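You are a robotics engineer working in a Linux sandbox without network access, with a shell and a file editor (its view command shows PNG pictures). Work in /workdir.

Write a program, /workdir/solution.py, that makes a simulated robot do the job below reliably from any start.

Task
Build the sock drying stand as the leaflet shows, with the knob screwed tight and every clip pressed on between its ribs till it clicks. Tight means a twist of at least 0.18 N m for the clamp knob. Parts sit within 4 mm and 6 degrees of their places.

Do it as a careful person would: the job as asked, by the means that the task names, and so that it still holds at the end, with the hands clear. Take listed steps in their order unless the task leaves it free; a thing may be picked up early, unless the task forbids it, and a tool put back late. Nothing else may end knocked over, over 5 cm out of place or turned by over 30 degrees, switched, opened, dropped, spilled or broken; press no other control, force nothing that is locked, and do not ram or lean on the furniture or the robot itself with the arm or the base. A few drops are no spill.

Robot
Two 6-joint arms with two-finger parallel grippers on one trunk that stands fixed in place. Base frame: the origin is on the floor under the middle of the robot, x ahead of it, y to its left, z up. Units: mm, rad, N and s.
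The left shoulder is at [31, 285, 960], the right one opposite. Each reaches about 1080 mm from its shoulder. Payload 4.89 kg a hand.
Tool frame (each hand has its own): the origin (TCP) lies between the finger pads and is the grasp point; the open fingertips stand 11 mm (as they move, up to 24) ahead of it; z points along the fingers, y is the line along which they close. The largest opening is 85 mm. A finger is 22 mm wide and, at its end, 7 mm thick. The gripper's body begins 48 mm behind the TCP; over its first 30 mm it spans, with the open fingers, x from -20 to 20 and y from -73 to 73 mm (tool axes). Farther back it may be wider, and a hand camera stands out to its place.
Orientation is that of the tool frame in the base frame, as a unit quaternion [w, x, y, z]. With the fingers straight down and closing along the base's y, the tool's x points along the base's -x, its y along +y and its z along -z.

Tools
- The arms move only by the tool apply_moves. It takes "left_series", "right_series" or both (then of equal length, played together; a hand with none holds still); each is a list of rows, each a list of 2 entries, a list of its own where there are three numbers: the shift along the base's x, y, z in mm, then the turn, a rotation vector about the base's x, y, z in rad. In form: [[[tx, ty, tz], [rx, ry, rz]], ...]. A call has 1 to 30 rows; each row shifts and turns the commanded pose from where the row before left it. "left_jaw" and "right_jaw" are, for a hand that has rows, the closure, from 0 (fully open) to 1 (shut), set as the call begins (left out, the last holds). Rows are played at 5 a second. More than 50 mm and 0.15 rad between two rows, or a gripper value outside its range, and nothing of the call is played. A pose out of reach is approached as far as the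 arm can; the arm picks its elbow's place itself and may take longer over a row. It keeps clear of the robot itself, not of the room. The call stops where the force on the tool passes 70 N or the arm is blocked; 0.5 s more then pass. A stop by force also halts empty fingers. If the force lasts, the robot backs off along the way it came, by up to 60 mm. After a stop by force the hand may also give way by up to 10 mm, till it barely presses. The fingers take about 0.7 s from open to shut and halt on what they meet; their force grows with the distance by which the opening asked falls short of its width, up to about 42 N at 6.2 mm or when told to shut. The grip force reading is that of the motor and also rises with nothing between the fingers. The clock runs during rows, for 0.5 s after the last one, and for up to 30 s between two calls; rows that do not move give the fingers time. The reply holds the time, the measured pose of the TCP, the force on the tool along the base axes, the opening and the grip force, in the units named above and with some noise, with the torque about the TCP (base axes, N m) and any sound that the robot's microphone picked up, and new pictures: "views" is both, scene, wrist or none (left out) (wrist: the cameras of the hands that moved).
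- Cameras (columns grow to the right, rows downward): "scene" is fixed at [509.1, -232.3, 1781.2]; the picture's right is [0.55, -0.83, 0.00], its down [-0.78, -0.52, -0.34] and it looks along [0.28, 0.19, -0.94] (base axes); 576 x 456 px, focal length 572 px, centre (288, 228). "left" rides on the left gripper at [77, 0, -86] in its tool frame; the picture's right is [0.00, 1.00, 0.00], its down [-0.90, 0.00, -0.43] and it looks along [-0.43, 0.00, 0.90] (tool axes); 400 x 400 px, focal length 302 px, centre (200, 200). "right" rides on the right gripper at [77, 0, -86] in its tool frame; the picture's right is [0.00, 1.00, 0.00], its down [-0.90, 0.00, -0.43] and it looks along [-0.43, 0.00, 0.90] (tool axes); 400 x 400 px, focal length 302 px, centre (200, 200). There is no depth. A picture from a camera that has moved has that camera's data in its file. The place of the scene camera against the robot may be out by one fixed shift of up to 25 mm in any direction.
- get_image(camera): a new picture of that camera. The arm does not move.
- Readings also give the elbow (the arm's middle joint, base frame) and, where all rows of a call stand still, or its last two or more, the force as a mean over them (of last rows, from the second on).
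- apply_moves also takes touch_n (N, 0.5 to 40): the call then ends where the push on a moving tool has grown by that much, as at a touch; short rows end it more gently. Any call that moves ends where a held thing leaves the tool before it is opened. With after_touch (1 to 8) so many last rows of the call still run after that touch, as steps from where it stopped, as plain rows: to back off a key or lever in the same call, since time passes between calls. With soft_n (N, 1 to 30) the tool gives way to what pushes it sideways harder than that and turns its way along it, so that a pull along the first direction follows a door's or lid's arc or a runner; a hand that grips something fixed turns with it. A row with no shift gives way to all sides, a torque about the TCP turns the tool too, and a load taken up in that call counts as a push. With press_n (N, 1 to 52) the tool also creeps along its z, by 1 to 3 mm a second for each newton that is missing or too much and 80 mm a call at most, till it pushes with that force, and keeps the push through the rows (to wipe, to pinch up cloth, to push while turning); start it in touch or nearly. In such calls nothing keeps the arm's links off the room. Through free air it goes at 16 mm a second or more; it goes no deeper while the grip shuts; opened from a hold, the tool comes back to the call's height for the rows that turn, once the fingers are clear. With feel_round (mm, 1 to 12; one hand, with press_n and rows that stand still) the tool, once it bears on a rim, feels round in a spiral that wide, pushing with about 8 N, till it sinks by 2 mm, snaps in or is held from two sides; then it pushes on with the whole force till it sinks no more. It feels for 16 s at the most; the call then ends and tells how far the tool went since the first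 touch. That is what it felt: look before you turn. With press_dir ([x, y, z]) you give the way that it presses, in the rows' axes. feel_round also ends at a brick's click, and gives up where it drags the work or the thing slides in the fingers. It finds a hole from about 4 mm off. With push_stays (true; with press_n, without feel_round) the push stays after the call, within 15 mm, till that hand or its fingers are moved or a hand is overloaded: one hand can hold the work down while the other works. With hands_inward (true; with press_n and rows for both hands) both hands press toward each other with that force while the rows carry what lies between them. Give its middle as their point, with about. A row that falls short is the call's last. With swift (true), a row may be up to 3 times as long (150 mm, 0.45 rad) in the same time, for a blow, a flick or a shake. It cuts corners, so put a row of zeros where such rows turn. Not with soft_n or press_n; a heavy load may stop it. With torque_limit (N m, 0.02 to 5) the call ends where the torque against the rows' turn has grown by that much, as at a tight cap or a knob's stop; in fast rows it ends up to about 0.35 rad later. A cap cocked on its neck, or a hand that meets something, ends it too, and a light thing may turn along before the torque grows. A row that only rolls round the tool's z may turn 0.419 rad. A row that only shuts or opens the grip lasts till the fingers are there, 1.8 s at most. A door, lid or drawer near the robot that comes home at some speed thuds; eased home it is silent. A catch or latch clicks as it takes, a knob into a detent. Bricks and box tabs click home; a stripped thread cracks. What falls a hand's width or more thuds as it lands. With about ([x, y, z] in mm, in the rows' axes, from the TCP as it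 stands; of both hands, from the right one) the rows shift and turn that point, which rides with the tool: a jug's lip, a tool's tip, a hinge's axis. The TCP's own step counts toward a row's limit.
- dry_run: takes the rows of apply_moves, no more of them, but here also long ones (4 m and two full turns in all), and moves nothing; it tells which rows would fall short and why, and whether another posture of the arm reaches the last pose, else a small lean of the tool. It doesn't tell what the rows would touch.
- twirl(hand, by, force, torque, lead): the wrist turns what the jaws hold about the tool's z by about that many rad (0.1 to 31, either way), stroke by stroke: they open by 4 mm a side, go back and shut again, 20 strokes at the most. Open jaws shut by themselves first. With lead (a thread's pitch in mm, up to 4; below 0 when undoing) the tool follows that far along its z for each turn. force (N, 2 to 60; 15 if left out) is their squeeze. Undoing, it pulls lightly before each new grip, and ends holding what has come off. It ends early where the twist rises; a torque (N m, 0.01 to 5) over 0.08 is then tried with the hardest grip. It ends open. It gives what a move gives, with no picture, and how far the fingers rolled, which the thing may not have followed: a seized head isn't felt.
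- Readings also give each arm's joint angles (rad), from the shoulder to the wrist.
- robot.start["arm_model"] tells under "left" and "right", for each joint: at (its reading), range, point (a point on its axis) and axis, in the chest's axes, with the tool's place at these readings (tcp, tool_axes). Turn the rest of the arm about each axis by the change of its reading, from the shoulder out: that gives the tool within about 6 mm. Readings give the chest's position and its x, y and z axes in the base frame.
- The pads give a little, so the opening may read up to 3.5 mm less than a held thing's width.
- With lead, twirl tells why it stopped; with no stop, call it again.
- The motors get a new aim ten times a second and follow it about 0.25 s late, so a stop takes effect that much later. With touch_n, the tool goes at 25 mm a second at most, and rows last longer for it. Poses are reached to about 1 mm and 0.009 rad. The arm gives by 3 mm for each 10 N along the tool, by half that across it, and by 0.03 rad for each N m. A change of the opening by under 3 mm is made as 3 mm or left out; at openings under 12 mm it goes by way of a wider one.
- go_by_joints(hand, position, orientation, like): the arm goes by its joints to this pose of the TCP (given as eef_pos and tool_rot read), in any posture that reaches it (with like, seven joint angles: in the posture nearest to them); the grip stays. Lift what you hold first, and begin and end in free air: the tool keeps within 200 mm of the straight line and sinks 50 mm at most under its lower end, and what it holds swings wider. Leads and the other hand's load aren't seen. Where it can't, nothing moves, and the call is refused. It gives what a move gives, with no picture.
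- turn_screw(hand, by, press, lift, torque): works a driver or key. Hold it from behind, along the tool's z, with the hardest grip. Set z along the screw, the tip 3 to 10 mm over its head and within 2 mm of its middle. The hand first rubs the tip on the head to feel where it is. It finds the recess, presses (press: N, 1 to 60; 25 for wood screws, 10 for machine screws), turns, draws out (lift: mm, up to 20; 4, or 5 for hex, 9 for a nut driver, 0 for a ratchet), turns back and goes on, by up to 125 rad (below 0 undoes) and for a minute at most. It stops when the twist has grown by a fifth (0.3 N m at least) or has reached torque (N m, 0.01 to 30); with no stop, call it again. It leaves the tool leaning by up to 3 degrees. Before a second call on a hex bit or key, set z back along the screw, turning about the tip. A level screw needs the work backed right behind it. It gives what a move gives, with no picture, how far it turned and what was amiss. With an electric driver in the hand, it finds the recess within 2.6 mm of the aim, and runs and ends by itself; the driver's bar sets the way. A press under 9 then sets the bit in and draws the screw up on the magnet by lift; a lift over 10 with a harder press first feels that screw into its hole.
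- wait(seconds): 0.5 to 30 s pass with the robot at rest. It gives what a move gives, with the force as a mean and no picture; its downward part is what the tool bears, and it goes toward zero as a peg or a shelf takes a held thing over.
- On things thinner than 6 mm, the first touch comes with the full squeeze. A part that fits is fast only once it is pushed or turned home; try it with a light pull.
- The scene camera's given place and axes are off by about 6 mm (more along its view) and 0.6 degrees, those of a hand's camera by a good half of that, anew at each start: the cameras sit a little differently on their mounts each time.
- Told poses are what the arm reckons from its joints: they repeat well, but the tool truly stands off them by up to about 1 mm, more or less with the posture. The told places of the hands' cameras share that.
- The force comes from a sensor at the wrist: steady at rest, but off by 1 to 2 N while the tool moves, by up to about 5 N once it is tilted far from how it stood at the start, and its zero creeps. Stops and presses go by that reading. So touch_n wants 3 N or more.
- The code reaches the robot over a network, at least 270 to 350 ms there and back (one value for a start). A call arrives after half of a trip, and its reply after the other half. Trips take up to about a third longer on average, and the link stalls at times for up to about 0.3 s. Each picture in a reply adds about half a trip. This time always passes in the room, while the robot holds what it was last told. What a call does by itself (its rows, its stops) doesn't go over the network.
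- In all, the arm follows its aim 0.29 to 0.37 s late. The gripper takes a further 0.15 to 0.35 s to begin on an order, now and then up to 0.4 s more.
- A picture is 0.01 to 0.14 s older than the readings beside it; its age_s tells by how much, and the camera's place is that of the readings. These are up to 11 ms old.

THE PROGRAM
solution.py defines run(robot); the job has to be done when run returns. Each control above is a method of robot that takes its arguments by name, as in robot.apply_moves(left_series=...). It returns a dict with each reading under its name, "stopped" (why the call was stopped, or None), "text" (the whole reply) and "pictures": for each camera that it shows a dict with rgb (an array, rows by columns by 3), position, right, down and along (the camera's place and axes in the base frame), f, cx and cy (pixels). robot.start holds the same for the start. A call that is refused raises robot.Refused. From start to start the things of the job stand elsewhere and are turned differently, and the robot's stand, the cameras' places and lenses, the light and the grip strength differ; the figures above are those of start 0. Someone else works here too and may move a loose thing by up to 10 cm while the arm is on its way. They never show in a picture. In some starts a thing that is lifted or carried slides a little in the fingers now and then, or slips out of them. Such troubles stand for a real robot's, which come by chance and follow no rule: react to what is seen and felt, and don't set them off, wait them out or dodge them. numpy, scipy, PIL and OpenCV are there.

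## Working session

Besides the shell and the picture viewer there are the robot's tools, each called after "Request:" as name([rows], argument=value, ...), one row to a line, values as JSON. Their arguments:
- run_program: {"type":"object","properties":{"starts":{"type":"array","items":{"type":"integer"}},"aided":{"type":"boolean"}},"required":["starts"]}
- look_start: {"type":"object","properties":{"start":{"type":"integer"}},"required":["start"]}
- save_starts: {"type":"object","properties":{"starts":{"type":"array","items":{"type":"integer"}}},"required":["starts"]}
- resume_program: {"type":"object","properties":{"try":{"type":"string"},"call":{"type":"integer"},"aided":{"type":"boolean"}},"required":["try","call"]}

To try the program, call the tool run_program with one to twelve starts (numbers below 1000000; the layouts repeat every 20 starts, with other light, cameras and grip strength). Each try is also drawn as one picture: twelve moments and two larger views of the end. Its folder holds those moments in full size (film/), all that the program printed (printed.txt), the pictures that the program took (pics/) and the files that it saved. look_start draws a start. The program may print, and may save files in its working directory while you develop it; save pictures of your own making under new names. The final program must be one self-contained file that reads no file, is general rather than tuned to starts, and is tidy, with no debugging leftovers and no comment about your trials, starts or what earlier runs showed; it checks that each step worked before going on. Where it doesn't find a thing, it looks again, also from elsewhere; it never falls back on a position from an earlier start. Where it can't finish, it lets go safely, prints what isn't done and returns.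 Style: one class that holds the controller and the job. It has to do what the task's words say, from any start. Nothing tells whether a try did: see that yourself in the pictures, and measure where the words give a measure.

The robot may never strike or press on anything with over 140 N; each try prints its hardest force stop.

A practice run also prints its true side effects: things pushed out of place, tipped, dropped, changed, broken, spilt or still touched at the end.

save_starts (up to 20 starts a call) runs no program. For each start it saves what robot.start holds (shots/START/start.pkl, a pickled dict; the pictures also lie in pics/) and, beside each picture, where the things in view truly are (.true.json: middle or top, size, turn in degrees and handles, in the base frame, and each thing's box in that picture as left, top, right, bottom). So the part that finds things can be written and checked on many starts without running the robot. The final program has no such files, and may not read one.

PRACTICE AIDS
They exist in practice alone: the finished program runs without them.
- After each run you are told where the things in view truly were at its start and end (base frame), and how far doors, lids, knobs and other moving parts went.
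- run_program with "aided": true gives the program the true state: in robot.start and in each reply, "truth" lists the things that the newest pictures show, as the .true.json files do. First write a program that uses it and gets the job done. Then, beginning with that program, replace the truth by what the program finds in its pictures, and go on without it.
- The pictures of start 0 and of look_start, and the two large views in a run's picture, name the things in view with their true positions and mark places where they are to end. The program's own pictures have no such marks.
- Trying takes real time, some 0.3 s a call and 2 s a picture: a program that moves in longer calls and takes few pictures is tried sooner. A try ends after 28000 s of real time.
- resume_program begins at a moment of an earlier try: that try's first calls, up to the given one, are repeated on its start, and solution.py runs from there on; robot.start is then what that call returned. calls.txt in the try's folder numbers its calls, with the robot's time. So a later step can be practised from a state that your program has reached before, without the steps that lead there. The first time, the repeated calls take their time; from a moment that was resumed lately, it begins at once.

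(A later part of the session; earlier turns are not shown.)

Request:
run_program(starts=[300,301,304,308,311,312,313,315,316,310,303,305], aided=true)

```text
start 300: the program ran to its end; ended at 905 s after 293 calls; force stops 0; side effects: none; picture: runs/016_start300/film.png
truly, at the start (base frame, mm): stand foot middle [884.0, -57.0, 762.0], turned -145.0 degrees; square pole middle [690.0, 296.0, 753.0], turned 89.0 degrees; arm hub middle [685.0, -123.0, 752.0], turned 87.0 degrees; stand arm middle [799.0, 325.0, 762.0], turned -94.0 degrees; stand arm middle [799.0, 145.0, 746.0], turned 54.0 degrees; stand arm middle [1078.0, 207.0, 746.0], turned 80.0 degrees; stand arm middle [998.0, 355.0, 749.0], turned 81.0 degrees; clamp knob middle [674.0, -350.0, 751.0], turned 107.0 degrees; blue sock clip middle [851.0, -239.0, 766.0], turned -65.0 degrees; blue sock clip middle [747.0, -287.0, 766.0], turned -81.0 degrees; blue sock clip middle [752.0, -365.0, 766.0], turned -68.0 degrees; blue sock clip middle [750.0, -435.0, 748.0], turned -6.0 degrees; yellow sock clip middle [922.0, -276.0, 766.0], turned -92.0 degrees; yellow sock clip middle [956.0, -235.0, 766.0], turned -107.0 degrees; yellow sock clip middle [975.0, -344.0, 766.0], turned -67.0 degrees; yellow sock clip middle [925.0, -413.0, 748.0], turned -178.0 degrees
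truly, at the end (base frame, mm): stand foot middle [727.0, -52.0, 762.0], turned -103.0 degrees; arm hub middle [727.0, -52.0, 942.0], turned 77.0 degrees; stand arm middle [708.0, -132.0, 952.0], turned -103.0 degrees; stand arm middle [745.0, 28.0, 952.0], turned 77.0 degrees; stand arm middle [807.0, -70.0, 952.0], turned -12.0 degrees; stand arm middle [648.0, -33.0, 952.0], turned 166.0 degrees; clamp knob middle [727.0, -52.0, 979.0], turned 64.0 degrees; blue sock clip middle [657.0, -35.0, 946.0], turned -14.0 degrees; blue sock clip middle [797.0, -68.0, 946.0], turned -14.0 degrees; blue sock clip middle [710.0, -122.0, 946.0], turned -103.0 degrees; blue sock clip middle [743.0, 19.0, 947.0], turned -103.0 degrees; yellow sock clip middle [698.0, -177.0, 946.0], turned -103.0 degrees; yellow sock clip middle [755.0, 73.0, 947.0], turned -102.0 degrees; yellow sock clip middle [852.0, -80.0, 946.0], turned -13.0 degrees; yellow sock clip middle [603.0, -22.0, 946.0], turned -13.0 degrees
5 setbacks; 904s The stand is built. calls 293 cpu 34

start 301: the program ran to its end; ended at 778 s after 249 calls; force stops 0; side effects: none; picture: runs/016_start301/film.png
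truly, at the start (base frame, mm): stand foot middle [818.0, -15.0, 762.0], turned 49.0 degrees; square pole middle [672.0, 286.0, 753.0], turned 102.0 degrees; arm hub middle [674.0, -211.0, 752.0], turned -136.0 degrees; stand arm middle [1094.0, 392.0, 746.0], turned -113.0 degrees; stand arm middle [844.0, 317.0, 762.0], turned -94.0 degrees; stand arm middle [738.0, 200.0, 746.0], turned -91.0 degrees; stand arm middle [878.0, 221.0, 746.0], turned 13.0 degrees; clamp knob middle [702.0, -377.0, 751.0], turned 156.0 degrees; blue sock clip middle [823.0, -214.0, 766.0], turned -76.0 degrees; blue sock clip middle [798.0, -296.0, 748.0], turned 114.0 degrees; blue sock clip middle [851.0, -410.0, 766.0], turned -75.0 degrees; blue sock clip middle [850.0, -450.0, 766.0], turned -93.0 degrees; yellow sock clip middle [936.0, -203.0, 766.0], turned -116.0 degrees; yellow sock clip middle [959.0, -293.0, 766.0], turned -94.0 degrees; yellow sock clip middle [867.0, -356.0, 766.0], turned -90.0 degrees; yellow sock clip middle [973.0, -475.0, 766.0], turned -111.0 degrees
truly, at the end (base frame, mm): stand foot middle [715.0, -48.0, 762.0], turned 77.0 degrees; square pole middle [715.0, -48.0, 867.0], turned 167.0 degrees; arm hub middle [715.0, -47.0, 942.0], turned -103.0 degrees; stand arm middle [794.0, -67.0, 952.0], turned -14.0 degrees; stand arm middle [696.0, -127.0, 952.0], turned -103.0 degrees; stand arm middle [734.0, 33.0, 952.0], turned 77.0 degrees; stand arm middle [636.0, -27.0, 952.0], turned 165.0 degrees; clamp knob middle [715.0, -48.0, 979.0], turned -161.0 degrees; blue sock clip middle [732.0, 23.0, 947.0], turned -102.0 degrees; blue sock clip middle [698.0, -117.0, 946.0], turned 76.0 degrees; blue sock clip middle [646.0, -29.0, 946.0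], turned -15.0 degrees; blue sock clip middle [785.0, -65.0, 946.0], turned -15.0 degrees; yellow sock clip middle [744.0, 78.0, 947.0], turned -103.0 degrees; yellow sock clip middle [685.0, -172.0, 946.0], turned -103.0 degrees; yellow sock clip middle [591.0, -15.0, 946.0], turned -15.0 degrees; yellow sock clip middle [839.0, -78.0, 946.0], turned 165.0 degrees
1 setbacks; 777s The stand is built. calls 249 cpu 26

start 304: the program ran to its end; ended at 1281 s after 369 calls; force stops 0; side effects: none; picture: runs/016_start304/film.png
truly, at the start (base frame, mm): stand foot middle [849.0, 9.0, 762.0], turned -6.0 degrees; square pole middle [713.0, 384.0, 753.0], turned 92.0 degrees; arm hub middle [719.0, -377.0, 752.0], turned 47.0 degrees; stand arm middle [653.0, 408.0, 746.0], turned -95.0 degrees; stand arm middle [819.0, 421.0, 762.0], turned -92.0 degrees; stand arm middle [881.0, 196.0, 746.0], turned 163.0 degrees; stand arm middle [1103.0, 346.0, 746.0], turned -100.0 degrees; clamp knob middle [730.0, -180.0, 751.0], turned 154.0 degrees; blue sock clip middle [850.0, -153.0, 748.0], turned 39.0 degrees; blue sock clip middle [808.0, -241.0, 748.0], turned -174.0 degrees; blue sock clip middle [816.0, -294.0, 766.0], turned -95.0 degrees; blue sock clip middle [911.0, -307.0, 766.0], turned -85.0 degrees; yellow sock clip middle [938.0, -140.0, 766.0], turned -117.0 degrees; yellow sock clip middle [947.0, -227.0, 748.0], turned 18.0 degrees; yellow sock clip middle [995.0, -331.0, 748.0], turned 125.0 degrees; yellow sock clip middle [888.0, -390.0, 766.0], turned -75.0 degrees
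truly, at the end (base frame, mm): stand foot middle [722.0, -45.0, 762.0], turned -13.0 degrees; square pole middle [722.0, -46.0, 867.0], turned 167.0 degrees; arm hub middle [722.0, -45.0, 942.0], turned 77.0 degrees; stand arm middle [802.0, -64.0, 952.0], turned -13.0 degrees; stand arm middle [704.0, -125.0, 952.0], turned -103.0 degrees; stand arm middle [741.0, 34.0, 952.0], turned 77.0 degrees; stand arm middle [643.0, -26.0, 952.0], turned 166.0 degrees; clamp knob middle [722.0, -46.0, 979.0], turned 111.0 degrees; blue sock clip middle [792.0, -62.0, 947.0], turned -13.0 degrees; blue sock clip middle [652.0, -28.0, 946.0], turned 167.0 degrees; blue sock clip middle [706.0, -115.0, 946.0], turned -103.0 degrees; blue sock clip middle [739.0, 25.0, 946.0], turned -103.0 degrees; yellow sock clip middle [847.0, -75.0, 946.0], turned 167.0 degrees; yellow sock clip middle [693.0, -170.0, 946.0], turned -103.0 degrees; yellow sock clip middle [751.0, 79.0, 946.0], turned 77.0 degrees; yellow sock clip middle [598.0, -15.0, 946.0], turned -14.0 degrees
20 setbacks; 1281s The stand is built. calls 369 cpu 42

start 308: the program ran to its end; ended at 832 s after 272 calls; force stops 0; side effects: none; picture: runs/016_start308/film.png
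truly, at the start (base frame, mm): stand foot middle [906.0, -99.0, 762.0], turned -89.0 degrees; square pole middle [675.0, 276.0, 753.0], turned 77.0 degrees; arm hub middle [710.0, -150.0, 752.0], turned -79.0 degrees; stand arm middle [851.0, 47.0, 746.0], turned 164.0 degrees; stand arm middle [1005.0, 227.0, 746.0], turned -60.0 degrees; stand arm middle [862.0, 257.0, 762.0], turned -110.0 degrees; stand arm middle [839.0, 420.0, 746.0], turned -60.0 degrees; clamp knob middle [680.0, -434.0, 751.0], turned -54.0 degrees; blue sock clip middle [813.0, -244.0, 766.0], turned -79.0 degrees; blue sock clip middle [763.0, -296.0, 766.0], turned -83.0 degrees; blue sock clip middle [821.0, -380.0, 766.0], turned -81.0 degrees; blue sock clip middle [949.0, -339.0, 766.0], turned -110.0 degrees; yellow sock clip middle [963.0, -238.0, 766.0], turned -87.0 degrees; yellow sock clip middle [905.0, -290.0, 766.0], turned -76.0 degrees; yellow sock clip middle [1043.0, -367.0, 766.0], turned -93.0 degrees; yellow sock clip middle [907.0, -479.0, 766.0], turned -77.0 degrees
truly, at the end (base frame, mm): stand foot middle [714.0, -63.0, 762.0], turned -104.0 degrees; square pole middle [714.0, -63.0, 867.0], turned 165.0 degrees; arm hub middle [714.0, -63.0, 942.0], turned -106.0 degrees; stand arm middle [793.0, -84.0, 952.0], turned -15.0 degrees; stand arm middle [635.0, -41.0, 952.0], turned 165.0 degrees; stand arm middle [692.0, -142.0, 952.0], turned -105.0 degrees; stand arm middle [736.0, 16.0, 952.0], turned 75.0 degrees; clamp knob middle [714.0, -63.0, 979.0], turned -29.0 degrees; blue sock clip middle [695.0, -132.0, 946.0], turned -105.0 degrees; blue sock clip middle [645.0, -43.0, 947.0], turned -15.0 degrees; blue sock clip middle [784.0, -82.0, 947.0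], turned -15.0 degrees; blue sock clip middle [733.0, 6.0, 946.0], turned -105.0 degrees; yellow sock clip middle [748.0, 60.0, 946.0], turned -105.0 degrees; yellow sock clip middle [681.0, -186.0, 946.0], turned -105.0 degrees; yellow sock clip middle [838.0, -97.0, 947.0], turned -15.0 degrees; yellow sock clip middle [591.0, -28.0, 946.0], turned -15.0 degrees
1 setbacks; 832s The stand is built. calls 272 cpu 27

start 311: the program ran to its end; ended at 851 s after 281 calls; force stops 0; side effects: none; picture: runs/016_start311/film.png
truly, at the start (base frame, mm): stand foot middle [740.0, -69.0, 762.0], turned 168.0 degrees; square pole middle [667.0, 230.0, 753.0], turned 88.0 degrees; arm hub middle [690.0, -265.0, 752.0], turned -22.0 degrees; stand arm middle [725.0, 125.0, 746.0], turned 85.0 degrees; stand arm middle [842.0, 112.0, 746.0], turned -40.0 degrees; stand arm middle [994.0, 189.0, 746.0], turned 81.0 degrees; stand arm middle [989.0, 352.0, 746.0], turned 179.0 degrees; clamp knob middle [698.0, -387.0, 751.0], turned -126.0 degrees; blue sock clip middle [952.0, -175.0, 748.0], turned -138.0 degrees; blue sock clip middle [768.0, -320.0, 766.0], turned -100.0 degrees; blue sock clip middle [785.0, -374.0, 748.0], turned 91.0 degrees; blue sock clip middle [805.0, -490.0, 766.0], turned -71.0 degrees; yellow sock clip middle [816.0, -261.0, 766.0], turned -62.0 degrees; yellow sock clip middle [915.0, -259.0, 766.0], turned -61.0 degrees; yellow sock clip middle [929.0, -393.0, 766.0], turned -120.0 degrees; yellow sock clip middle [947.0, -327.0, 766.0], turned -55.0 degrees
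truly, at the end (base frame, mm): stand foot middle [722.0, -60.0, 762.0], turned 167.0 degrees; square pole middle [722.0, -60.0, 867.0], turned 167.0 degrees; arm hub middle [722.0, -60.0, 942.0], turned 77.0 degrees; stand arm middle [801.0, -79.0, 952.0], turned -13.0 degrees; stand arm middle [642.0, -42.0, 952.0], turned 167.0 degrees; stand arm middle [704.0, -140.0, 952.0], turned -103.0 degrees; stand arm middle [740.0, 19.0, 952.0], turned 77.0 degrees; clamp knob middle [722.0, -60.0, 979.0], turned -71.0 degrees; blue sock clip middle [792.0, -77.0, 947.0], turned 165.0 degrees; blue sock clip middle [706.0, -130.0, 946.0], turned -103.0 degrees; blue sock clip middle [651.0, -44.0, 947.0], turned -13.0 degrees; blue sock clip middle [738.0, 10.0, 946.0], turned -103.0 degrees; yellow sock clip middle [597.0, -31.0, 947.0], turned -13.0 degrees; yellow sock clip middle [750.0, 64.0, 946.0], turned -104.0 degrees; yellow sock clip middle [693.0, -185.0, 946.0], turned -103.0 degrees; yellow sock clip middle [846.0, -90.0, 946.0], turned -13.0 degrees
3 setbacks; 851s The stand is built. calls 281 cpu 28

start 312: the program ran to its end; ended at 854 s after 273 calls; force stops 0; side effects: none; picture: runs/016_start312/film.png
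truly, at the start (base frame, mm): stand foot middle [740.0, -21.0, 762.0], turned 79.0 degrees; square pole middle [698.0, 390.0, 753.0], turned 91.0 degrees; arm hub middle [957.0, 5.0, 752.0], turned -23.0 degrees; stand arm middle [875.0, 176.0, 746.0], turned 32.0 degrees; stand arm middle [995.0, 454.0, 746.0], turned -90.0 degrees; stand arm middle [622.0, 350.0, 746.0], turned -76.0 degrees; stand arm middle [780.0, 335.0, 746.0], turned -63.0 degrees; clamp knob middle [735.0, -298.0, 751.0], turned -73.0 degrees; blue sock clip middle [757.0, -196.0, 748.0], turned -54.0 degrees; blue sock clip middle [842.0, -213.0, 748.0], turned -107.0 degrees; blue sock clip middle [818.0, -299.0, 766.0], turned -89.0 degrees; blue sock clip middle [840.0, -399.0, 766.0], turned -113.0 degrees; yellow sock clip middle [934.0, -165.0, 766.0], turned -120.0 degrees; yellow sock clip middle [1001.0, -169.0, 766.0], turned -75.0 degrees; yellow sock clip middle [984.0, -281.0, 748.0], turned -14.0 degrees; yellow sock clip middle [954.0, -382.0, 766.0], turned -110.0 degrees
truly, at the end (base frame, mm): stand foot middle [714.0, -46.0, 762.0], turned 76.0 degrees; square pole middle [714.0, -46.0, 867.0], turned 166.0 degrees; arm hub middle [714.0, -47.0, 942.0], turned -14.0 degrees; stand arm middle [734.0, 33.0, 952.0], turned 76.0 degrees; stand arm middle [635.0, -26.0, 952.0], turned 165.0 degrees; stand arm middle [694.0, -126.0, 952.0], turned -104.0 degrees; stand arm middle [793.0, -67.0, 952.0], turned -14.0 degrees; clamp knob middle [714.0, -46.0, 979.0], turned -24.0 degrees; blue sock clip middle [732.0, 24.0, 947.0], turned -104.0 degrees; blue sock clip middle [645.0, -28.0, 946.0], turned 166.0 degrees; blue sock clip middle [784.0, -65.0, 946.0], turned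 -14.0 degrees; blue sock clip middle [696.0, -116.0, 946.0], turned -104.0 degrees; yellow sock clip middle [745.0, 78.0, 947.0], turned -103.0 degrees; yellow sock clip middle [591.0, -14.0, 946.0], turned -14.0 degrees; yellow sock clip middle [838.0, -78.0, 946.0], turned 165.0 degrees; yellow sock clip middle [682.0, -170.0, 946.0], turned -104.0 degrees
0 setbacks; 854s The stand is built. calls 273 cpu 33

start 313: the program ran to its end; ended at 443 s after 125 calls; force stops 0; side effects: none; picture: runs/016_start313/film.png
truly, at the start (base frame, mm): stand foot middle [821.0, 80.0, 762.0], turned 61.0 degrees; square pole middle [645.0, 308.0, 753.0], turned 84.0 degrees; arm hub middle [763.0, -92.0, 752.0], turned 67.0 degrees; stand arm middle [763.0, 494.0, 746.0], turned -81.0 degrees; stand arm middle [819.0, 325.0, 762.0], turned -90.0 degrees; stand arm middle [864.0, 325.0, 762.0], turned -90.0 degrees; stand arm middle [1018.0, 336.0, 746.0], turned 89.0 degrees; clamp knob middle [726.0, -272.0, 751.0], turned 131.0 degrees; blue sock clip middle [893.0, -87.0, 748.0], turned 65.0 degrees; blue sock clip middle [852.0, -225.0, 766.0], turned -73.0 degrees; blue sock clip middle [846.0, -299.0, 748.0], turned -122.0 degrees; blue sock clip middle [800.0, -396.0, 766.0], turned -69.0 degrees; yellow sock clip middle [922.0, -181.0, 766.0], turned -117.0 degrees; yellow sock clip middle [942.0, -246.0, 766.0], turned -96.0 degrees; yellow sock clip middle [1031.0, -276.0, 766.0], turned -85.0 degrees; yellow sock clip middle [976.0, -368.0, 748.0], turned 7.0 degrees
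truly, at the end (base frame, mm): stand foot middle [715.0, -61.0, 762.0], turned 77.0 degrees; square pole middle [716.0, -61.0, 868.0], turned 167.0 degrees; arm hub middle [717.0, -61.0, 942.0], turned 77.0 degrees; stand arm middle [797.0, -80.0, 947.0], turned -13.0 degrees; stand arm middle [736.0, 19.0, 950.0], turned 77.0 degrees; stand arm middle [698.0, -141.0, 950.0], turned -103.0 degrees; stand arm middle [869.0, 364.0, 746.0], turned 177.0 degrees; clamp knob middle [726.0, -272.0, 751.0], turned 131.0 degrees; blue sock clip middle [893.0, -87.0, 748.0], turned 65.0 degrees; blue sock clip middle [852.0, -225.0, 766.0], turned -73.0 degrees; blue sock clip middle [846.0, -299.0, 748.0], turned -122.0 degrees; blue sock clip middle [800.0, -396.0, 766.0], turned -69.0 degrees; yellow sock clip middle [922.0, -181.0, 766.0], turned -117.0 degrees; yellow sock clip middle [942.0, -246.0, 766.0], turned -96.0 degrees; yellow sock clip middle [1031.0, -276.0, 766.0], turned -85.0 degrees; yellow sock clip middle [976.0, -368.0, 748.0], turned 7.0 degrees
30 setbacks; 443s Not done: 1 x arm, 1 x knob, 4 x blue, 4 x yellow, the knob is not tight. calls 125 cpu 67

start 315: the program ran to its end; ended at 644 s after 244 calls; force stops 0; side effects: none; picture: runs/016_start315/film.png
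truly, at the start (base frame, mm): stand foot middle [857.0, -79.0, 762.0], turned -102.0 degrees; square pole middle [680.0, 261.0, 753.0], turned 95.0 degrees; arm hub middle [1017.0, -300.0, 752.0], turned -90.0 degrees; stand arm middle [844.0, 167.0, 746.0], turned -76.0 degrees; stand arm middle [847.0, 324.0, 762.0], turned -84.0 degrees; stand arm middle [891.0, 328.0, 762.0], turned -84.0 degrees; stand arm middle [961.0, 158.0, 746.0], turned 69.0 degrees; clamp knob middle [702.0, -413.0, 751.0], turned -166.0 degrees; blue sock clip middle [844.0, -218.0, 766.0], turned -91.0 degrees; blue sock clip middle [757.0, -271.0, 748.0], turned 149.0 degrees; blue sock clip middle [793.0, -346.0, 766.0], turned -90.0 degrees; blue sock clip middle [812.0, -460.0, 748.0], turned 74.0 degrees; yellow sock clip middle [946.0, -234.0, 766.0], turned -84.0 degrees; yellow sock clip middle [918.0, -275.0, 766.0], turned -105.0 degrees; yellow sock clip middle [911.0, -339.0, 748.0], turned 64.0 degrees; yellow sock clip middle [903.0, -461.0, 748.0], turned 71.0 degrees
truly, at the end (base frame, mm): stand foot middle [745.0, -60.0, 762.0], turned -103.0 degrees; square pole middle [745.0, -60.0, 868.0], turned 167.0 degrees; arm hub middle [744.0, -60.0, 942.0], turned -103.0 degrees; stand arm middle [794.0, 187.0, 758.0], turned -89.0 degrees; stand arm middle [763.0, 20.0, 950.0], turned 77.0 degrees; stand arm middle [726.0, -140.0, 949.0], turned -103.0 degrees; stand arm middle [961.0, 158.0, 746.0], turned 69.0 degrees; clamp knob middle [702.0, -413.0, 751.0], turned -166.0 degrees; blue sock clip middle [844.0, -218.0, 766.0], turned -91.0 degrees; blue sock clip middle [757.0, -271.0, 748.0], turned 149.0 degrees; blue sock clip middle [793.0, -346.0, 766.0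], turned -90.0 degrees; blue sock clip middle [812.0, -460.0, 748.0], turned 74.0 degrees; yellow sock clip middle [946.0, -234.0, 766.0], turned -84.0 degrees; yellow sock clip middle [918.0, -275.0, 766.0], turned -105.0 degrees; yellow sock clip middle [911.0, -339.0, 748.0], turned 64.0 degrees; yellow sock clip middle [903.0, -461.0, 748.0], turned 71.0 degrees
30 setbacks; 643s Not done: 2 x arm, 1 x knob, 4 x blue, 4 x yellow, the knob is not tight. calls 244 cpu 30

start 316: the program ran to its end; ended at 776 s after 249 calls; force stops 0; side effects: none; picture: runs/016_start316/film.png
truly, at the start (base frame, mm): stand foot middle [768.0, -37.0, 762.0], turned 15.0 degrees; square pole middle [675.0, 254.0, 753.0], turned 86.0 degrees; arm hub middle [665.0, -408.0, 752.0], turned 140.0 degrees; stand arm middle [773.0, 372.0, 762.0], turned -111.0 degrees; stand arm middle [663.0, 471.0, 746.0], turned -111.0 degrees; stand arm middle [984.0, 345.0, 746.0], turned -104.0 degrees; stand arm middle [923.0, 161.0, 746.0], turned 120.0 degrees; clamp knob middle [722.0, -218.0, 751.0], turned -105.0 degrees; blue sock clip middle [933.0, -126.0, 766.0], turned -87.0 degrees; blue sock clip middle [796.0, -207.0, 766.0], turned -78.0 degrees; blue sock clip middle [764.0, -320.0, 766.0], turned -99.0 degrees; blue sock clip middle [806.0, -373.0, 766.0], turned -60.0 degrees; yellow sock clip middle [889.0, -172.0, 766.0], turned -100.0 degrees; yellow sock clip middle [963.0, -239.0, 766.0], turned -110.0 degrees; yellow sock clip middle [884.0, -281.0, 748.0], turned 150.0 degrees; yellow sock clip middle [991.0, -335.0, 748.0], turned -83.0 degrees
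truly, at the end (base frame, mm): stand foot middle [718.0, -46.0, 762.0], turned -13.0 degrees; square pole middle [718.0, -46.0, 867.0], turned 167.0 degrees; arm hub middle [718.0, -45.0, 942.0], turned 165.0 degrees; stand arm middle [697.0, -124.0, 952.0], turned -104.0 degrees; stand arm middle [638.0, -25.0, 952.0], turned 166.0 degrees; stand arm middle [797.0, -67.0, 952.0], turned -15.0 degrees; stand arm middle [738.0, 34.0, 952.0], turned 76.0 degrees; clamp knob middle [718.0, -46.0, 979.0], turned -71.0 degrees; blue sock clip middle [648.0, -27.0, 947.0], turned -14.0 degrees; blue sock clip middle [736.0, 24.0, 946.0], turned -104.0 degrees; blue sock clip middle [699.0, -115.0, 946.0], turned -105.0 degrees; blue sock clip middle [787.0, -64.0, 946.0], turned -16.0 degrees; yellow sock clip middle [685.0, -169.0, 946.0], turned -104.0 degrees; yellow sock clip middle [750.0, 78.0, 946.0], turned -104.0 degrees; yellow sock clip middle [841.0, -79.0, 946.0], turned 166.0 degrees; yellow sock clip middle [593.0, -14.0, 947.0], turned 166.0 degrees
0 setbacks; 776s The stand is built. calls 249 cpu 27

start 310: the program ran to its end; ended at 880 s after 276 calls; force stops 0; side effects: none; picture: runs/016_start310/film.png
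truly, at the start (base frame, mm): stand foot middle [727.0, 19.0, 762.0], turned 33.0 degrees; square pole middle [674.0, 411.0, 753.0], turned 81.0 degrees; arm hub middle [671.0, -293.0, 752.0], turned -123.0 degrees; stand arm middle [654.0, 212.0, 746.0], turned 116.0 degrees; stand arm middle [924.0, 120.0, 746.0], turned 45.0 degrees; stand arm middle [872.0, 243.0, 746.0], turned -168.0 degrees; stand arm middle [921.0, 429.0, 762.0], turned -83.0 degrees; clamp knob middle [765.0, -327.0, 751.0], turned -163.0 degrees; blue sock clip middle [714.0, -172.0, 748.0], turned -175.0 degrees; blue sock clip middle [809.0, -222.0, 748.0], turned 130.0 degrees; blue sock clip middle [839.0, -303.0, 766.0], turned -90.0 degrees; blue sock clip middle [842.0, -372.0, 766.0], turned -66.0 degrees; yellow sock clip middle [964.0, -99.0, 748.0], turned -149.0 degrees; yellow sock clip middle [911.0, -182.0, 766.0], turned -61.0 degrees; yellow sock clip middle [1004.0, -302.0, 748.0], turned 140.0 degrees; yellow sock clip middle [897.0, -264.0, 766.0], turned -75.0 degrees
truly, at the end (base frame, mm): stand foot middle [715.0, -45.0, 762.0], turned 78.0 degrees; square pole middle [715.0, -45.0, 867.0], turned 168.0 degrees; arm hub middle [715.0, -45.0, 942.0], turned -103.0 degrees; stand arm middle [734.0, 34.0, 952.0], turned 77.0 degrees; stand arm middle [635.0, -26.0, 952.0], turned 167.0 degrees; stand arm middle [794.0, -64.0, 952.0], turned -13.0 degrees; stand arm middle [697.0, -125.0, 952.0], turned -102.0 degrees; clamp knob middle [715.0, -45.0, 979.0], turned 162.0 degrees; blue sock clip middle [699.0, -116.0, 947.0], turned 78.0 degrees; blue sock clip middle [732.0, 25.0, 946.0], turned -103.0 degrees; blue sock clip middle [645.0, -28.0, 946.0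], turned -14.0 degrees; blue sock clip middle [785.0, -62.0, 946.0], turned -14.0 degrees; yellow sock clip middle [745.0, 79.0, 946.0], turned -103.0 degrees; yellow sock clip middle [839.0, -75.0, 946.0], turned -13.0 degrees; yellow sock clip middle [688.0, -171.0, 947.0], turned 77.0 degrees; yellow sock clip middle [590.0, -15.0, 946.0], turned -14.0 degrees
0 setbacks; 880s The stand is built. calls 276 cpu 30

start 303: the program ran to its end; ended at 672 s after 227 calls; force stops 0; side effects: none; picture: runs/016_start303/film.png
truly, at the start (base frame, mm): stand foot middle [851.0, 27.0, 762.0], turned 155.0 degrees; square pole middle [704.0, 412.0, 753.0], turned 98.0 degrees; arm hub middle [852.0, -454.0, 752.0], turned -72.0 degrees; stand arm middle [827.0, 431.0, 762.0], turned -92.0 degrees; stand arm middle [872.0, 430.0, 762.0], turned -92.0 degrees; stand arm middle [973.0, 301.0, 746.0], turned -88.0 degrees; stand arm middle [836.0, 276.0, 746.0], turned 89.0 degrees; clamp knob middle [719.0, -204.0, 751.0], turned -78.0 degrees; blue sock clip middle [814.0, -179.0, 766.0], turned -114.0 degrees; blue sock clip middle [843.0, -232.0, 766.0], turned -123.0 degrees; blue sock clip middle [813.0, -282.0, 766.0], turned -110.0 degrees; blue sock clip middle [908.0, -284.0, 766.0], turned -86.0 degrees; yellow sock clip middle [892.0, -160.0, 766.0], turned -118.0 degrees; yellow sock clip middle [970.0, -216.0, 748.0], turned 112.0 degrees; yellow sock clip middle [1027.0, -306.0, 766.0], turned -56.0 degrees; yellow sock clip middle [913.0, -349.0, 766.0], turned -122.0 degrees
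truly, at the end (base frame, mm): stand foot middle [759.0, -4.0, 762.0], turned 167.0 degrees; square pole middle [759.0, -4.0, 868.0], turned 166.0 degrees; arm hub middle [759.0, -4.0, 942.0], turned -14.0 degrees; stand arm middle [778.0, 76.0, 952.0], turned 77.0 degrees; stand arm middle [739.0, -83.0, 952.0], turned -104.0 degrees; stand arm middle [838.0, -23.0, 953.0], turned -14.0 degrees; stand arm middle [680.0, 16.0, 952.0], turned 167.0 degrees; clamp knob middle [759.0, -3.0, 979.0], turned -115.0 degrees; blue sock clip middle [775.0, 66.0, 946.0], turned -103.0 degrees; blue sock clip middle [741.0, -73.0, 946.0], turned -103.0 degrees; blue sock clip middle [829.0, -21.0, 947.0], turned -15.0 degrees; blue sock clip middle [689.0, 14.0, 946.0], turned -13.0 degrees; yellow sock clip middle [788.0, 121.0, 946.0], turned -104.0 degrees; yellow sock clip middle [635.0, 27.0, 946.0], turned 167.0 degrees; yellow sock clip middle [883.0, -34.0, 947.0], turned -14.0 degrees; yellow sock clip middle [728.0, -128.0, 946.0], turned -103.0 degrees
0 setbacks; 672s The stand is built. calls 227 cpu 25

start 305: the program ran to its end; ended at 895 s after 291 calls; force stops 0; side effects: none; picture: runs/016_start305/film.png
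truly, at the start (base frame, mm): stand foot middle [820.0, -38.0, 762.0], turned 180.0 degrees; square pole middle [691.0, 315.0, 753.0], turned 86.0 degrees; arm hub middle [696.0, -306.0, 752.0], turned 121.0 degrees; stand arm middle [629.0, 255.0, 746.0], turned 91.0 degrees; stand arm middle [866.0, 329.0, 762.0], turned -102.0 degrees; stand arm middle [780.0, 172.0, 746.0], turned -64.0 degrees; stand arm middle [963.0, 164.0, 746.0], turned -174.0 degrees; clamp knob middle [703.0, -440.0, 751.0], turned -116.0 degrees; blue sock clip middle [825.0, -182.0, 766.0], turned -103.0 degrees; blue sock clip middle [810.0, -325.0, 748.0], turned -156.0 degrees; blue sock clip middle [919.0, -349.0, 766.0], turned -82.0 degrees; blue sock clip middle [808.0, -469.0, 766.0], turned -66.0 degrees; yellow sock clip middle [940.0, -280.0, 766.0], turned -125.0 degrees; yellow sock clip middle [1005.0, -288.0, 766.0], turned -108.0 degrees; yellow sock clip middle [957.0, -412.0, 766.0], turned -108.0 degrees; yellow sock clip middle [804.0, -407.0, 766.0], turned -121.0 degrees
truly, at the end (base frame, mm): stand foot middle [721.0, -46.0, 762.0], turned 167.0 degrees; square pole middle [721.0, -46.0, 867.0], turned 167.0 degrees; arm hub middle [721.0, -46.0, 942.0], turned 166.0 degrees; stand arm middle [801.0, -66.0, 952.0], turned -14.0 degrees; stand arm middle [702.0, -126.0, 952.0], turned -103.0 degrees; stand arm middle [741.0, 33.0, 952.0], turned 76.0 degrees; stand arm middle [642.0, -26.0, 952.0], turned 166.0 degrees; clamp knob middle [721.0, -46.0, 979.0], turned -71.0 degrees; blue sock clip middle [704.0, -116.0, 946.0], turned -104.0 degrees; blue sock clip middle [739.0, 24.0, 947.0], turned -103.0 degrees; blue sock clip middle [791.0, -64.0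, 946.0], turned -15.0 degrees; blue sock clip middle [652.0, -28.0, 946.0], turned -14.0 degrees; yellow sock clip middle [752.0, 78.0, 947.0], turned -104.0 degrees; yellow sock clip middle [845.0, -77.0, 946.0], turned 167.0 degrees; yellow sock clip middle [597.0, -15.0, 946.0], turned -14.0 degrees; yellow sock clip middle [691.0, -171.0, 946.0], turned -104.0 degrees
7 setbacks; 895s The stand is built. calls 291 cpu 34
```

```bash
cd /workdir; for s in 300 301 304 308 311 313 315 305; do echo "== $s"; grep -n '^!!' runs/016_start$s/log.txt | cut -c1-110 | awk -F: '{printf "%s:%s | ", $1, $3}' | cut -c1-1500; echo; done; cat my/sh.sh; cat my/lg.py | head -30
```

```text
== 300
156: the arm is not where it was. | 202: the arm is not where it was. | 210: the arm is not where it was. | 218: the arm is not where it was. | 226: the arm is not where it was. | 657: | 

== 301
51: the hub slipped out of the hand. | 567: | 

== 304
581: the yellow slipped out of the hand. | 608: the fingers did not get the yellow. | 619: the fingers did not get the yellow. | 630: the fingers did not get the yellow. | 641: the fingers did not get the yellow. | 652: the fingers did not get the yellow. | 663: the fingers did not get the yellow. | 674: the fingers did not get the yellow. | 685: the fingers did not get the yellow. | 696: the fingers did not get the yellow. | 707: the fingers did not get the yellow. | 718: the fingers did not get the yellow. | 729: the fingers did not get the yellow. | 740: the fingers did not get the yellow. | 751: the fingers did not get the yellow. | 762: the fingers did not get the yellow. | 773: the fingers did not get the yellow. | 784: the fingers did not get the yellow. | 795: the fingers did not get the yellow. | 806: the fingers did not get the yellow.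 | 857: | 

== 308
443: the yellow slipped out of the hand. | 607: | 

== 311
25: the blue is not where it was. | 126: the arm slipped out of the hand. | 175: the arm slipped out of the hand. | 617: | 

== 313
189: no hand can get at the arm. | 194: no hand can get at the arm. | 199: no hand can get at the arm. | 204: no hand can get at the arm. | 209: no hand can get at the arm. | 214: no hand can get at the arm. | 219: no hand can get at the arm. | 224: no hand can get at the arm. | 229: no hand can get at the arm. | 234: no hand can get at the arm. | 239: no hand can get at the arm. | 244: no hand can get at the arm. | 249: no hand can get at the arm. | 254: no hand can get at the arm. | 259: no hand can get at the arm. | 264: no hand can get at the arm. | 269: no hand can get at the arm. | 274: no hand can get at the arm. | 279: no hand can get at the arm. | 284: no hand can get at the arm. | 289: no hand can get at the arm. | 294: no hand can get at the arm. | 299: no hand can get at the arm. | 304: no hand can get at the arm. | 309: no hand can get at the arm. | 314: no hand can get at the arm. | 319: no hand can get at the arm. | 324: no hand can get at the arm. | 329: no hand can get at the arm. | 334: no hand can get at the arm. | 336: 1 x arm, 1 x knob, 4 x blue, 4 x yellow, the knob is not tight. | 

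== 315
117: the arm slipped out of the hand. | 130: the fingers did not get the arm. | 143: the fingers did not get the arm. | 156: the fingers did not get the arm. | 169: the fingers did not get the arm. | 182: the fingers did not get the arm. | 203: the fingers did not get the arm. | 225: the fingers did not get the arm. | 238: the fingers did not get the arm. | 251: the fingers did not get the arm. | 264: the fingers did not get the arm. | 277: the fingers did not get the arm. | 290: the fingers did not get the arm. | 303: the fingers did not get the arm. | 316: the fingers did not get the arm. | 329: the fingers did not get the arm. | 342: the fingers did not get the arm. | 355: the fingers did not get the arm. | 368: the fingers did not get the arm. | 381: the fingers did not get the arm. | 394: the fingers did not get the arm. | 407: the fingers did not get the arm. | 420: the fingers did not get the arm. | 433: the fingers did not get the arm. | 446: the fingers did not get the arm. | 459: the fingers did not get the arm. | 472: the fingers did not get the arm. | 485: the fingers did not get the arm. | 498: the fingers did not get the arm. | 511: the fingers did not get the arm. | 513: 2 x arm, 1 x knob, 4 x blue, 4 x yellow, the knob is not tight. | 

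== 305
138: the arm slipped out of the hand. | 189: the fingers did not get the arm. | 213: the arm slipped out of the hand. | 222: the arm is not where it was. | 235: the fingers did not get the arm. | 248: the fingers did not get the arm. | 261: the arm slipped out of the hand. | 653: | 

#!/bin/bash
# sh.sh RUNDIR RANGE : compact lines of a log
sed -n "$2p" $(ls -d /workdir/runs/*_start$1/log.txt | tail -1) | sed 's/ cpu[0-9.]*//; s/ *\(left\|right\) joints allow.*//; s/, /,/g; s/stopped in row/ST/; s/(.* hand): the force.*//; s/.views.: .wrist./V/; s/.\(left\|right\)_jaw.: /j/; s/.touch_n.: 4.5/T/' | cut -c1-${3:-170}; echo
"""lg.py START [from to] [-c]: compact log; -c hides the calls that did nothing special"""
import sys,re,glob
a=[x for x in sys.argv[1:] if not x.startswith('-')]
d=a[0] if '/' in a[0] else sorted([p[:-8] for p in glob.glob(f'/workdir/runs/*_start{a[0]}/log.txt')])[-1]
lo,hi=(int(a[1]),int(a[2])) if len(a)>2 else (0,10**9)
n=0
for l in open(d+'/log.txt'):
    l=l.rstrip()
    m=re.match(r'\s+#(\d+) ',l)
    if m: n=int(m.group(1))
    if not lo<=n<=hi: continue
    if m:
        if '-c' in sys.argv and not re.search('press_n|torque_limit|heard|TOUCH|touch:|left the|block|STOP',l): continue
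        if '-x' in sys.argv: continue
        l=re.sub(r'(The )?(left|right)?[^|]*joints allow a turn[^|]*','',l) if '|' in l and 0 else l
        l=re.sub(r' cpu[\d.]+','',l); l=l.replace("'views': 'wrist'","V").replace("'left_jaw'","j").replace("'right_jaw'","j").replace("'touch_n'","T").replace("'press_dir': [0, 0, -1]","dn").replace("'","").replace(', ',',')
        head,_,tail=l.partition(' g')
        g,_,tail=tail.partition(' ')
        parts=[p.strip() for p in tail.split('|')]
        parts=[re.sub(r'(?i)(the )?\w*\W*\w*.?s? joints allow a turn.*','',p)[:70] for p in parts]
        l=head.strip()+' g'+g+' '+' | '.join(p for p in parts if p)
        l='  '+l
    print(l[:230].replace(', ',','))
```

```bash
cd /workdir; echo 315; my/sh.sh 315 98,160 210; echo 304; my/sh.sh 304 575,622 210
```

```text
315
    #52 t162.7 l n4 {} p[753.6,-17.3,1008.0] F[0.1,0.0,0.2] Tz0.01 o12.0 g41.9
    #53 t164.0 l n2 {T} p[753.5,-17.2,1004.6] F[0.1,0.5,0.0] Tz0.0 o12.0 g41.7
    #54 t167.6 l n14 {T} p[753.9,-16.5,982.2] F[0.6,1.3,0.9] Tz-0.01 o12.0 g41.8 ST 14 
  push_home arm@[747.0,-45.0,955.0] -> True err[-4.9,-5.5,-49.6] yaw77/77.0 tilt0/1
    #55 t169.1 l n1 {j0.65} p[753.9,-16.5,982.2] F[0.0,0.7,-0.4] Tz-0.01 o29.6 g0.0
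    #56 t170.9 l n5 {V} p[753.6,-17.6,1030.0] F[0.0,0.2,0.1] Tz0.0 o29.6 g0.1
  refit pole@[746.0,-59.0,752.0] -> fit(n449 s0.90 w0.83) err[-0.2,0.1,-0.5] yaw-13/167.0 tilt1/0
  refit hub@[744.0,-61.0,930.0] -> fit(n442 s0.92 w0.89) err[-0.4,-0.6,-0.0] yaw-13/-103.0 tilt1/0
  refit arm@[748.0,-41.0,954.0] -> fit(n153 s0.94 w0.58) err[-1.0,-0.8,0.2] yaw77/77.0 tilt2/3
  refit arm@[739.0,-80.0,954.0] -> fit(n47 s1.00 w1.00) err[-1.1,-0.4,0.2] yaw-103/-103.0 tilt3/3
  fit_seated arm@[748.0,-41.0,954.0] -> fit(n153 s0.96 w0.75) err[-1.0,-0.8,0.2] yaw77/77.0 tilt2/3
carry_out plan(arm@[829.0,230.0,746.0] up[-0.0,1.0,-0.0] left w14 dir[0.0,0.0,-1.0] cost0.1 HANDOVER@[681.0,220.0,871.0] seat@[763.0,-65.0,954.0])
    #57 t174.6 l n11 {V,j0.62} p[841.2,152.1,839.3] F[0.8,0.1,-0.4] Tz0.0 o32.8 g0.0
  refit arm@[826.0,227.0,746.0] -> fit(n171 s0.93 w0.82) err[-1.5,-0.1,0.0] yaw-76/-76.0 tilt90/90
take left arm@[826.0,227.0,746.0] .
    #58 t179.3 l n18 {T} p[838.3,146.9,767.5] F[-0.1,0.0,0.6] Tz0.01 o32.8 g0.0
    #59 t181.0 l n1 {j1.0} p[838.3,146.9,767.3] F[-0.1,0.2,0.2] Tz0.01 o14.1 g42.2
hand_over left plan(arm@[826.0,227.0,746.0] up[-0.0,1.0,-0.0] left w14 dir[-0.0,0.0,-1.0] cost0.1 HANDOVER@[681.0,220.0,871.0] seat@[763.0,-65.0,954.0]) [841.2,150.9,839.1] hd-76.2 up[-0.0,-0.0,-1.0]
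    #60 t183.8 l n16 {V} p[785.0,182.5,864.7] F[-0.1,0.5,0.1] Tz0.02 o0.0 g33.8 ST 10 (left hand): the held thing left the tool; the commanded pose is now the
!! Setback: the arm slipped out of the hand.
search 
  found_seated arm@[728.0,234.0,833.0] -> False err[-17.0,14.3,81.7] yaw-44/1.0 tilt65/180
    #61 t186.7 l n9 {V,j0.0} p[773.2,192.4,962.8] F[-0.3,0.5,0.2] Tz-0.02 o84.8 g0.0
  restore arm@[726.0,174.0,760.0] -> None err[-2.8,-2.0,-8.9] yaw2/1.0 tilt9/180
carry_out plan(arm@[726.0,174.0,760.0] up[-0.2,0.0,1.0] left w12 dir[-0.0,0.0,-1.0] cost2.0 seat@[763.0,-65.0,954.0])
    #62 t191.0 l n14 {V,j0.65} p[754.7,174.4,830.9] F[-0.1,0.9,0.5] Tz0.0 o30.4 g0.1
  refit arm@[731.0,176.0,760.0] -> fit(n162 s0.93 w0.61) err[2.3,-0.7,-8.9] yaw1/1.0 tilt9/180
take left arm@[731.0,176.0,760.0] .
    #63 t194.8 l n13 {T} p[760.1,176.9,783.2] F[0.4,0.6,0.4] Tz0.01 o30.4 g0.1
    #64 t196.3 l n1 {j1.0} p[760.2,176.9,783.3] F[0.3,0.5,0.3] Tz0.01 o0.0 g29.7
    #65 t198.0 l n1 {j0.65} p[760.2,176.9,783.3] F[0.4,0.6,0.5] Tz0.01 o30.0 g0.1
    #66 t199.5 l n3 {} p[760.1,177.1,831.2] F[0.4,0.3,-0.2] Tz-0.02 o30.0 g0.0
!! Setback: the fingers did not get the arm.
search 
  found_seated arm@[731.0,176.0,760.0] -> False err[2.3,-0.7,-8.9] yaw1/1.0 tilt9/180
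    #67 t202.0 l n8 {V,j0.0} p[792.4,177.6,962.7] F[0.4,0.4,-0.4] Tz-0.01 o85.3 g0.0
  restore arm@[729.0,180.0,760.0] -> None err[0.2,1.0,-8.9] yaw-1/1.0 tilt9/180
carry_out plan(arm@[729.0,180.0,760.0] up[-0.2,-0.0,1.0] left w12 dir[0.26,-0.0,-0.97] cost2.6 seat@[763.0,-65.0,954.0])
    #68 t205.2 l n8 {V,j0.65} p[737.3,179.8,842.4] F[0.3,0.4,0.1] Tz-0.01 o30.0 g0.0
  refit arm@[729.0,178.0,760.0] -> fit(n132 s0.90 w0.50) err[-0.3,0.1,-8.9] yaw0/1.0 tilt9/180
take left arm@[729.0,178.0,760.0] .
    #69 t209.1 l n14 {T} p[753.0,177.5,785.2] F[-0.6,1.2,0.2] Tz-0.02 o30.0 g0.1
    #70 t210.8 l n1 {j1.0} p[753.0,177.6,785.3] F[-0.6,1.3,0.2] Tz-0.02 o0.0 g33.7
    #71 t212.5 l n1 {j0.65} p[753.0,177.6,785.3] F[-0.6,0.7,-0.1] Tz0.0 o30.0 g0.0
    #72 t214.2 l n4 {} p[737.8,177.7,842.0] F[0.5,0.7,-0.3] Tz-0.01 o30.0 g0.0
!! Setback: the fingers did not get the arm.
search 
  found_seated arm@[729.0,178.0,760.0] -> False err[-0.3,0.1,-8.9] yaw0/1.0 tilt9/180
    #73 t216.9 l n9 {V,j0.0} p[789.6,177.8,962.3] F[0.0,0.7,-0.9] Tz-0.01 o85.3 g0.0
  restore arm@[729.0,180.0,760.0] -> None err[0.3,1.2,-8.9] yaw-1/1.0 tilt9/180
carry_out plan(arm@[729.0,180.0,760.0] up[-0.2,-0.0,1.0] left w12 dir[-0.0,-0.0,-1.0] cost1.8 seat@[763.0,-65.0,954.0])
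    #74 t220.1 l n8 {V,j0.65} p[758.0,179.4,831.3] F[0.1,0.7,-0.1] Tz0.01 o30.4 g0.0
  refit arm@[731.0,177.0,760.0] -> fit(n159 s0.94 w0.67) err[2.3,-0.1,-8.9] yaw0/1.0 tilt9/180
take left arm@[731.0,177.0,760.0] .
    #75 t223.6 l n12 {T} p[760.5,178.2,783.3] F[0.7,0.1,-0.4] Tz0.0 o30.4 g0.1
    #76 t225.3 l n1 {j1.0} p[760.6,178.3,783.3] F[0.0,0.5,-0.2] Tz0.0 o0.0 g31.3
    #77 t227.0 l n1 {j0.65} p[760.5,178.2,783.3] F[-0.3,0.6,0.5] Tz0.0 o30.0 g0.1
    #78 t228.5 l n3 {} p[760.0,177.7,831.2] F[-0.3,0.6,-0.5] Tz-0.02 o30.0 g0.1
!! Setback: the fingers did not get the arm.
search 
  found_seated arm@[731.0,177.0,760.0] -> False err[2.3,-0.1,-8.9] yaw0/1.0 tilt9/180
    #79 t231.0 l n8 {V,j0.0} p[791.9,177.8,962.3] F[0.0,0.4,-0.4] Tz-0.02 o85.3 g0.0
  restore arm@[729.0,180.0,760.0] -> None err[0.3,0.9,-8.9] yaw-1/1.0 tilt9/180

304
  refit yellow@[818.0,-344.0,748.0] -> fit(n118 s0.95 w0.93) err[-1.2,1.9,0.0] yaw23/101.0 tilt90/90
take right yellow@[818.0,-344.0,748.0] .
    #268 t850.0 r n29 {T} p[817.0,-406.0,763.6] F[-2.0,-0.5,1.9] Tz-0.18 o39.2 g0.2
    #269 t851.8 r n1 {j1.0} p[816.9,-406.0,763.7] F[-1.9,-0.3,1.6] Tz-0.17 o21.1 g32.4
seat_part right . [817.4,-408.3,836.2] hd-90.4 up[0.87,0.0,-0.5]
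    #270 t856.8 r n30 {} p[783.9,-172.1,1001.7] F[-0.9,-0.3,1.1] Tz-0.04 o0.0 g26.3 ST 19 (right hand): the held thing left the tool; the commanded pose is now th
!! Setback: the yellow slipped out of the hand.
search 
  found_seated yellow@[768.0,-144.0,946.0] -> False err[86.6,21.3,24.5] yaw43/-103.0 tilt31/1
    #271 t859.2 r n7 {V,j0.0} p[779.5,-151.9,1042.1] F[-0.3,-0.5,0.3] Tz-0.03 o85.1 g0.0
    #272 t861.7 r n5 {V,j0.0} p[704.1,-94.2,1050.0] F[0.2,-0.8,1.0] Tz0.0 o85.1 g0.0
  restore yellow@[714.0,-120.0,760.0] -> None err[-1.8,-0.3,0.0] yaw175/104.0 tilt90/90
carry_out plan(yellow@[714.0,-120.0,760.0] up[-1.0,0.0,0.0] right w53 dir[0.65,0.27,-0.71] cost10.8 SETDOWN@[743.1,246.3,748.0] hd90.0 up[-1.0,0.0,0.0])
    #273 t867.6 r n15 {V,j0.16} p[638.5,-122.6,835.7] F[0.5,0.8,4.0] Tz0.01 o71.0 g0.0
  refit yellow@[713.0,-121.0,760.0] -> fit(n91 s0.97 w0.95) err[-2.5,-1.5,-0.0] yaw-120/104.0 tilt90/90
take right yellow@[713.0,-121.0,760.0] .
    #274 t872.5 r n19 {T} p[693.1,-99.9,775.9] F[0.1,0.7,3.6] Tz-0.01 o71.0 g0.0
    #275 t875.0 r n1 {j1.0} p[693.1,-100.0,775.9] F[0.2,0.3,3.6] Tz0.04 o52.9 g32.7
set_down right [743.1,246.3,748.0] hd90.0 up[-1.0,0.0,0.0] [638.6,-122.3,836.1] hd22.4 up[-0.71,0.0,-0.71]
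    #276 t883.9 r n30 {} p[805.2,105.8,1003.7] F[1.2,0.7,3.5] Tz0.01 o52.9 g32.7
    #277 t886.6 r n9 {V} p[732.5,272.0,836.2] F[0.4,1.2,3.5] Tz-0.08 o52.9 g32.6
  see_held yellow@[744.0,246.0,820.0] -> None err[-2.7,-0.9,0.4] yaw119/116.0 tilt90/90
    #278 t891.4 r n18 {T} p[731.6,273.2,764.3] F[0.7,1.1,4.9] Tz-0.06 o52.9 g32.6 ST 18 
    #279 t893.0 r n1 {j0.16} p[731.6,273.2,764.3] F[0.6,1.1,5.1] Tz-0.07 o70.7 g0.1
    #280 t895.4 r n7 {V} p[664.4,273.2,832.4] F[0.7,0.4,4.0] Tz-0.02 o70.7 g0.1
  refit yellow@[743.0,246.0,748.0] -> fit(n87 s0.95 w0.83) err[-2.8,-1.1,-0.0] yaw-136/92.0 tilt90/90
carry_out plan(yellow@[743.0,246.0,748.0] up[-1.0,0.0,-0.0] left w21 dir[-0.0,-0.87,-0.5] cost4.4 seat@[748.0,78.0,922.0])
    #281 t901.5 r n24 {} p[519.6,-450.4,1049.6] F[0.2,-0.7,0.1] Tz0.01 o70.7 g0.0
    #282 t905.9 l n17 {V,j0.54} p[743.9,423.4,829.9] F[0.0,1.8,1.9] Tz0.01 o38.9 g0.0
  refit yellow@[746.0,249.0,748.0] -> fit(n119 s0.96 w0.96) err[-0.2,1.8,-0.0] yaw-136/92.0 tilt90/90
take left yellow@[746.0,249.0,748.0] .
    #283 t912.5 l n28 {T} p[747.5,318.5,768.1] F[-1.2,0.9,3.3] Tz0.11 o38.9 g0.1 ST 28 
    #284 t914.7 l n6 {} p[746.4,423.5,828.7] F[-0.3,1.5,2.0] Tz0.03 o38.9 g0.1
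!! Setback: the fingers did not get the yellow.
search 
  found_seated yellow@[746.0,249.0,748.0] -> False err[-0.2,1.8,-0.0] yaw-136/92.0 tilt90/90
    #285 t918.4 l n13 {V,j0.0} p[746.6,275.7,962.2] F[0.1,-0.2,-0.1] Tz-0.02 o85.1 g0.1
  restore yellow@[746.0,248.0,748.0] -> None err[-0.1,0.1,-0.0] yaw152/92.0 tilt90/90
carry_out plan(yellow@[746.0,248.0,748.0] up[-1.0,0.0,0.0] left w21 dir[0.0,-0.87,-0.5] cost4.7 seat@[748.0,78.0,922.0])
    #286 t922.3 l n13 {V,j0.54} p[745.6,424.9,830.0] F[-0.6,1.5,1.8] Tz0.07 o38.9 g0.0
  refit yellow@[746.0,250.0,748.0] -> fit(n119 s0.98 w0.97) err[-0.3,2.5,-0.0] yaw-109/92.0 tilt90/90
take left yellow@[746.0,250.0,748.0] .
    #287 t929.1 l n29 {T} p[746.0,317.0,768.1] F[-0.3,2.1,2.0] Tz0.04 o38.9 g0.0 ST 29 
    #288 t931.3 l n6 {} p[746.0,425.5,829.1] F[-0.1,1.3,1.6] Tz0.02 o38.9 g0.1
!! Setback: the fingers did not get the yellow.
search 
  found_seated yellow@[746.0,250.0,748.0] -> False err[-0.3,2.5,-0.0] yaw-109/92.0 tilt90/90
    #289 t935.5 l n16 {V,j0.0} p[746.2,276.1,962.4] F[0.1,0.2,-0.4] Tz-0.02 o85.1 g0.1
```

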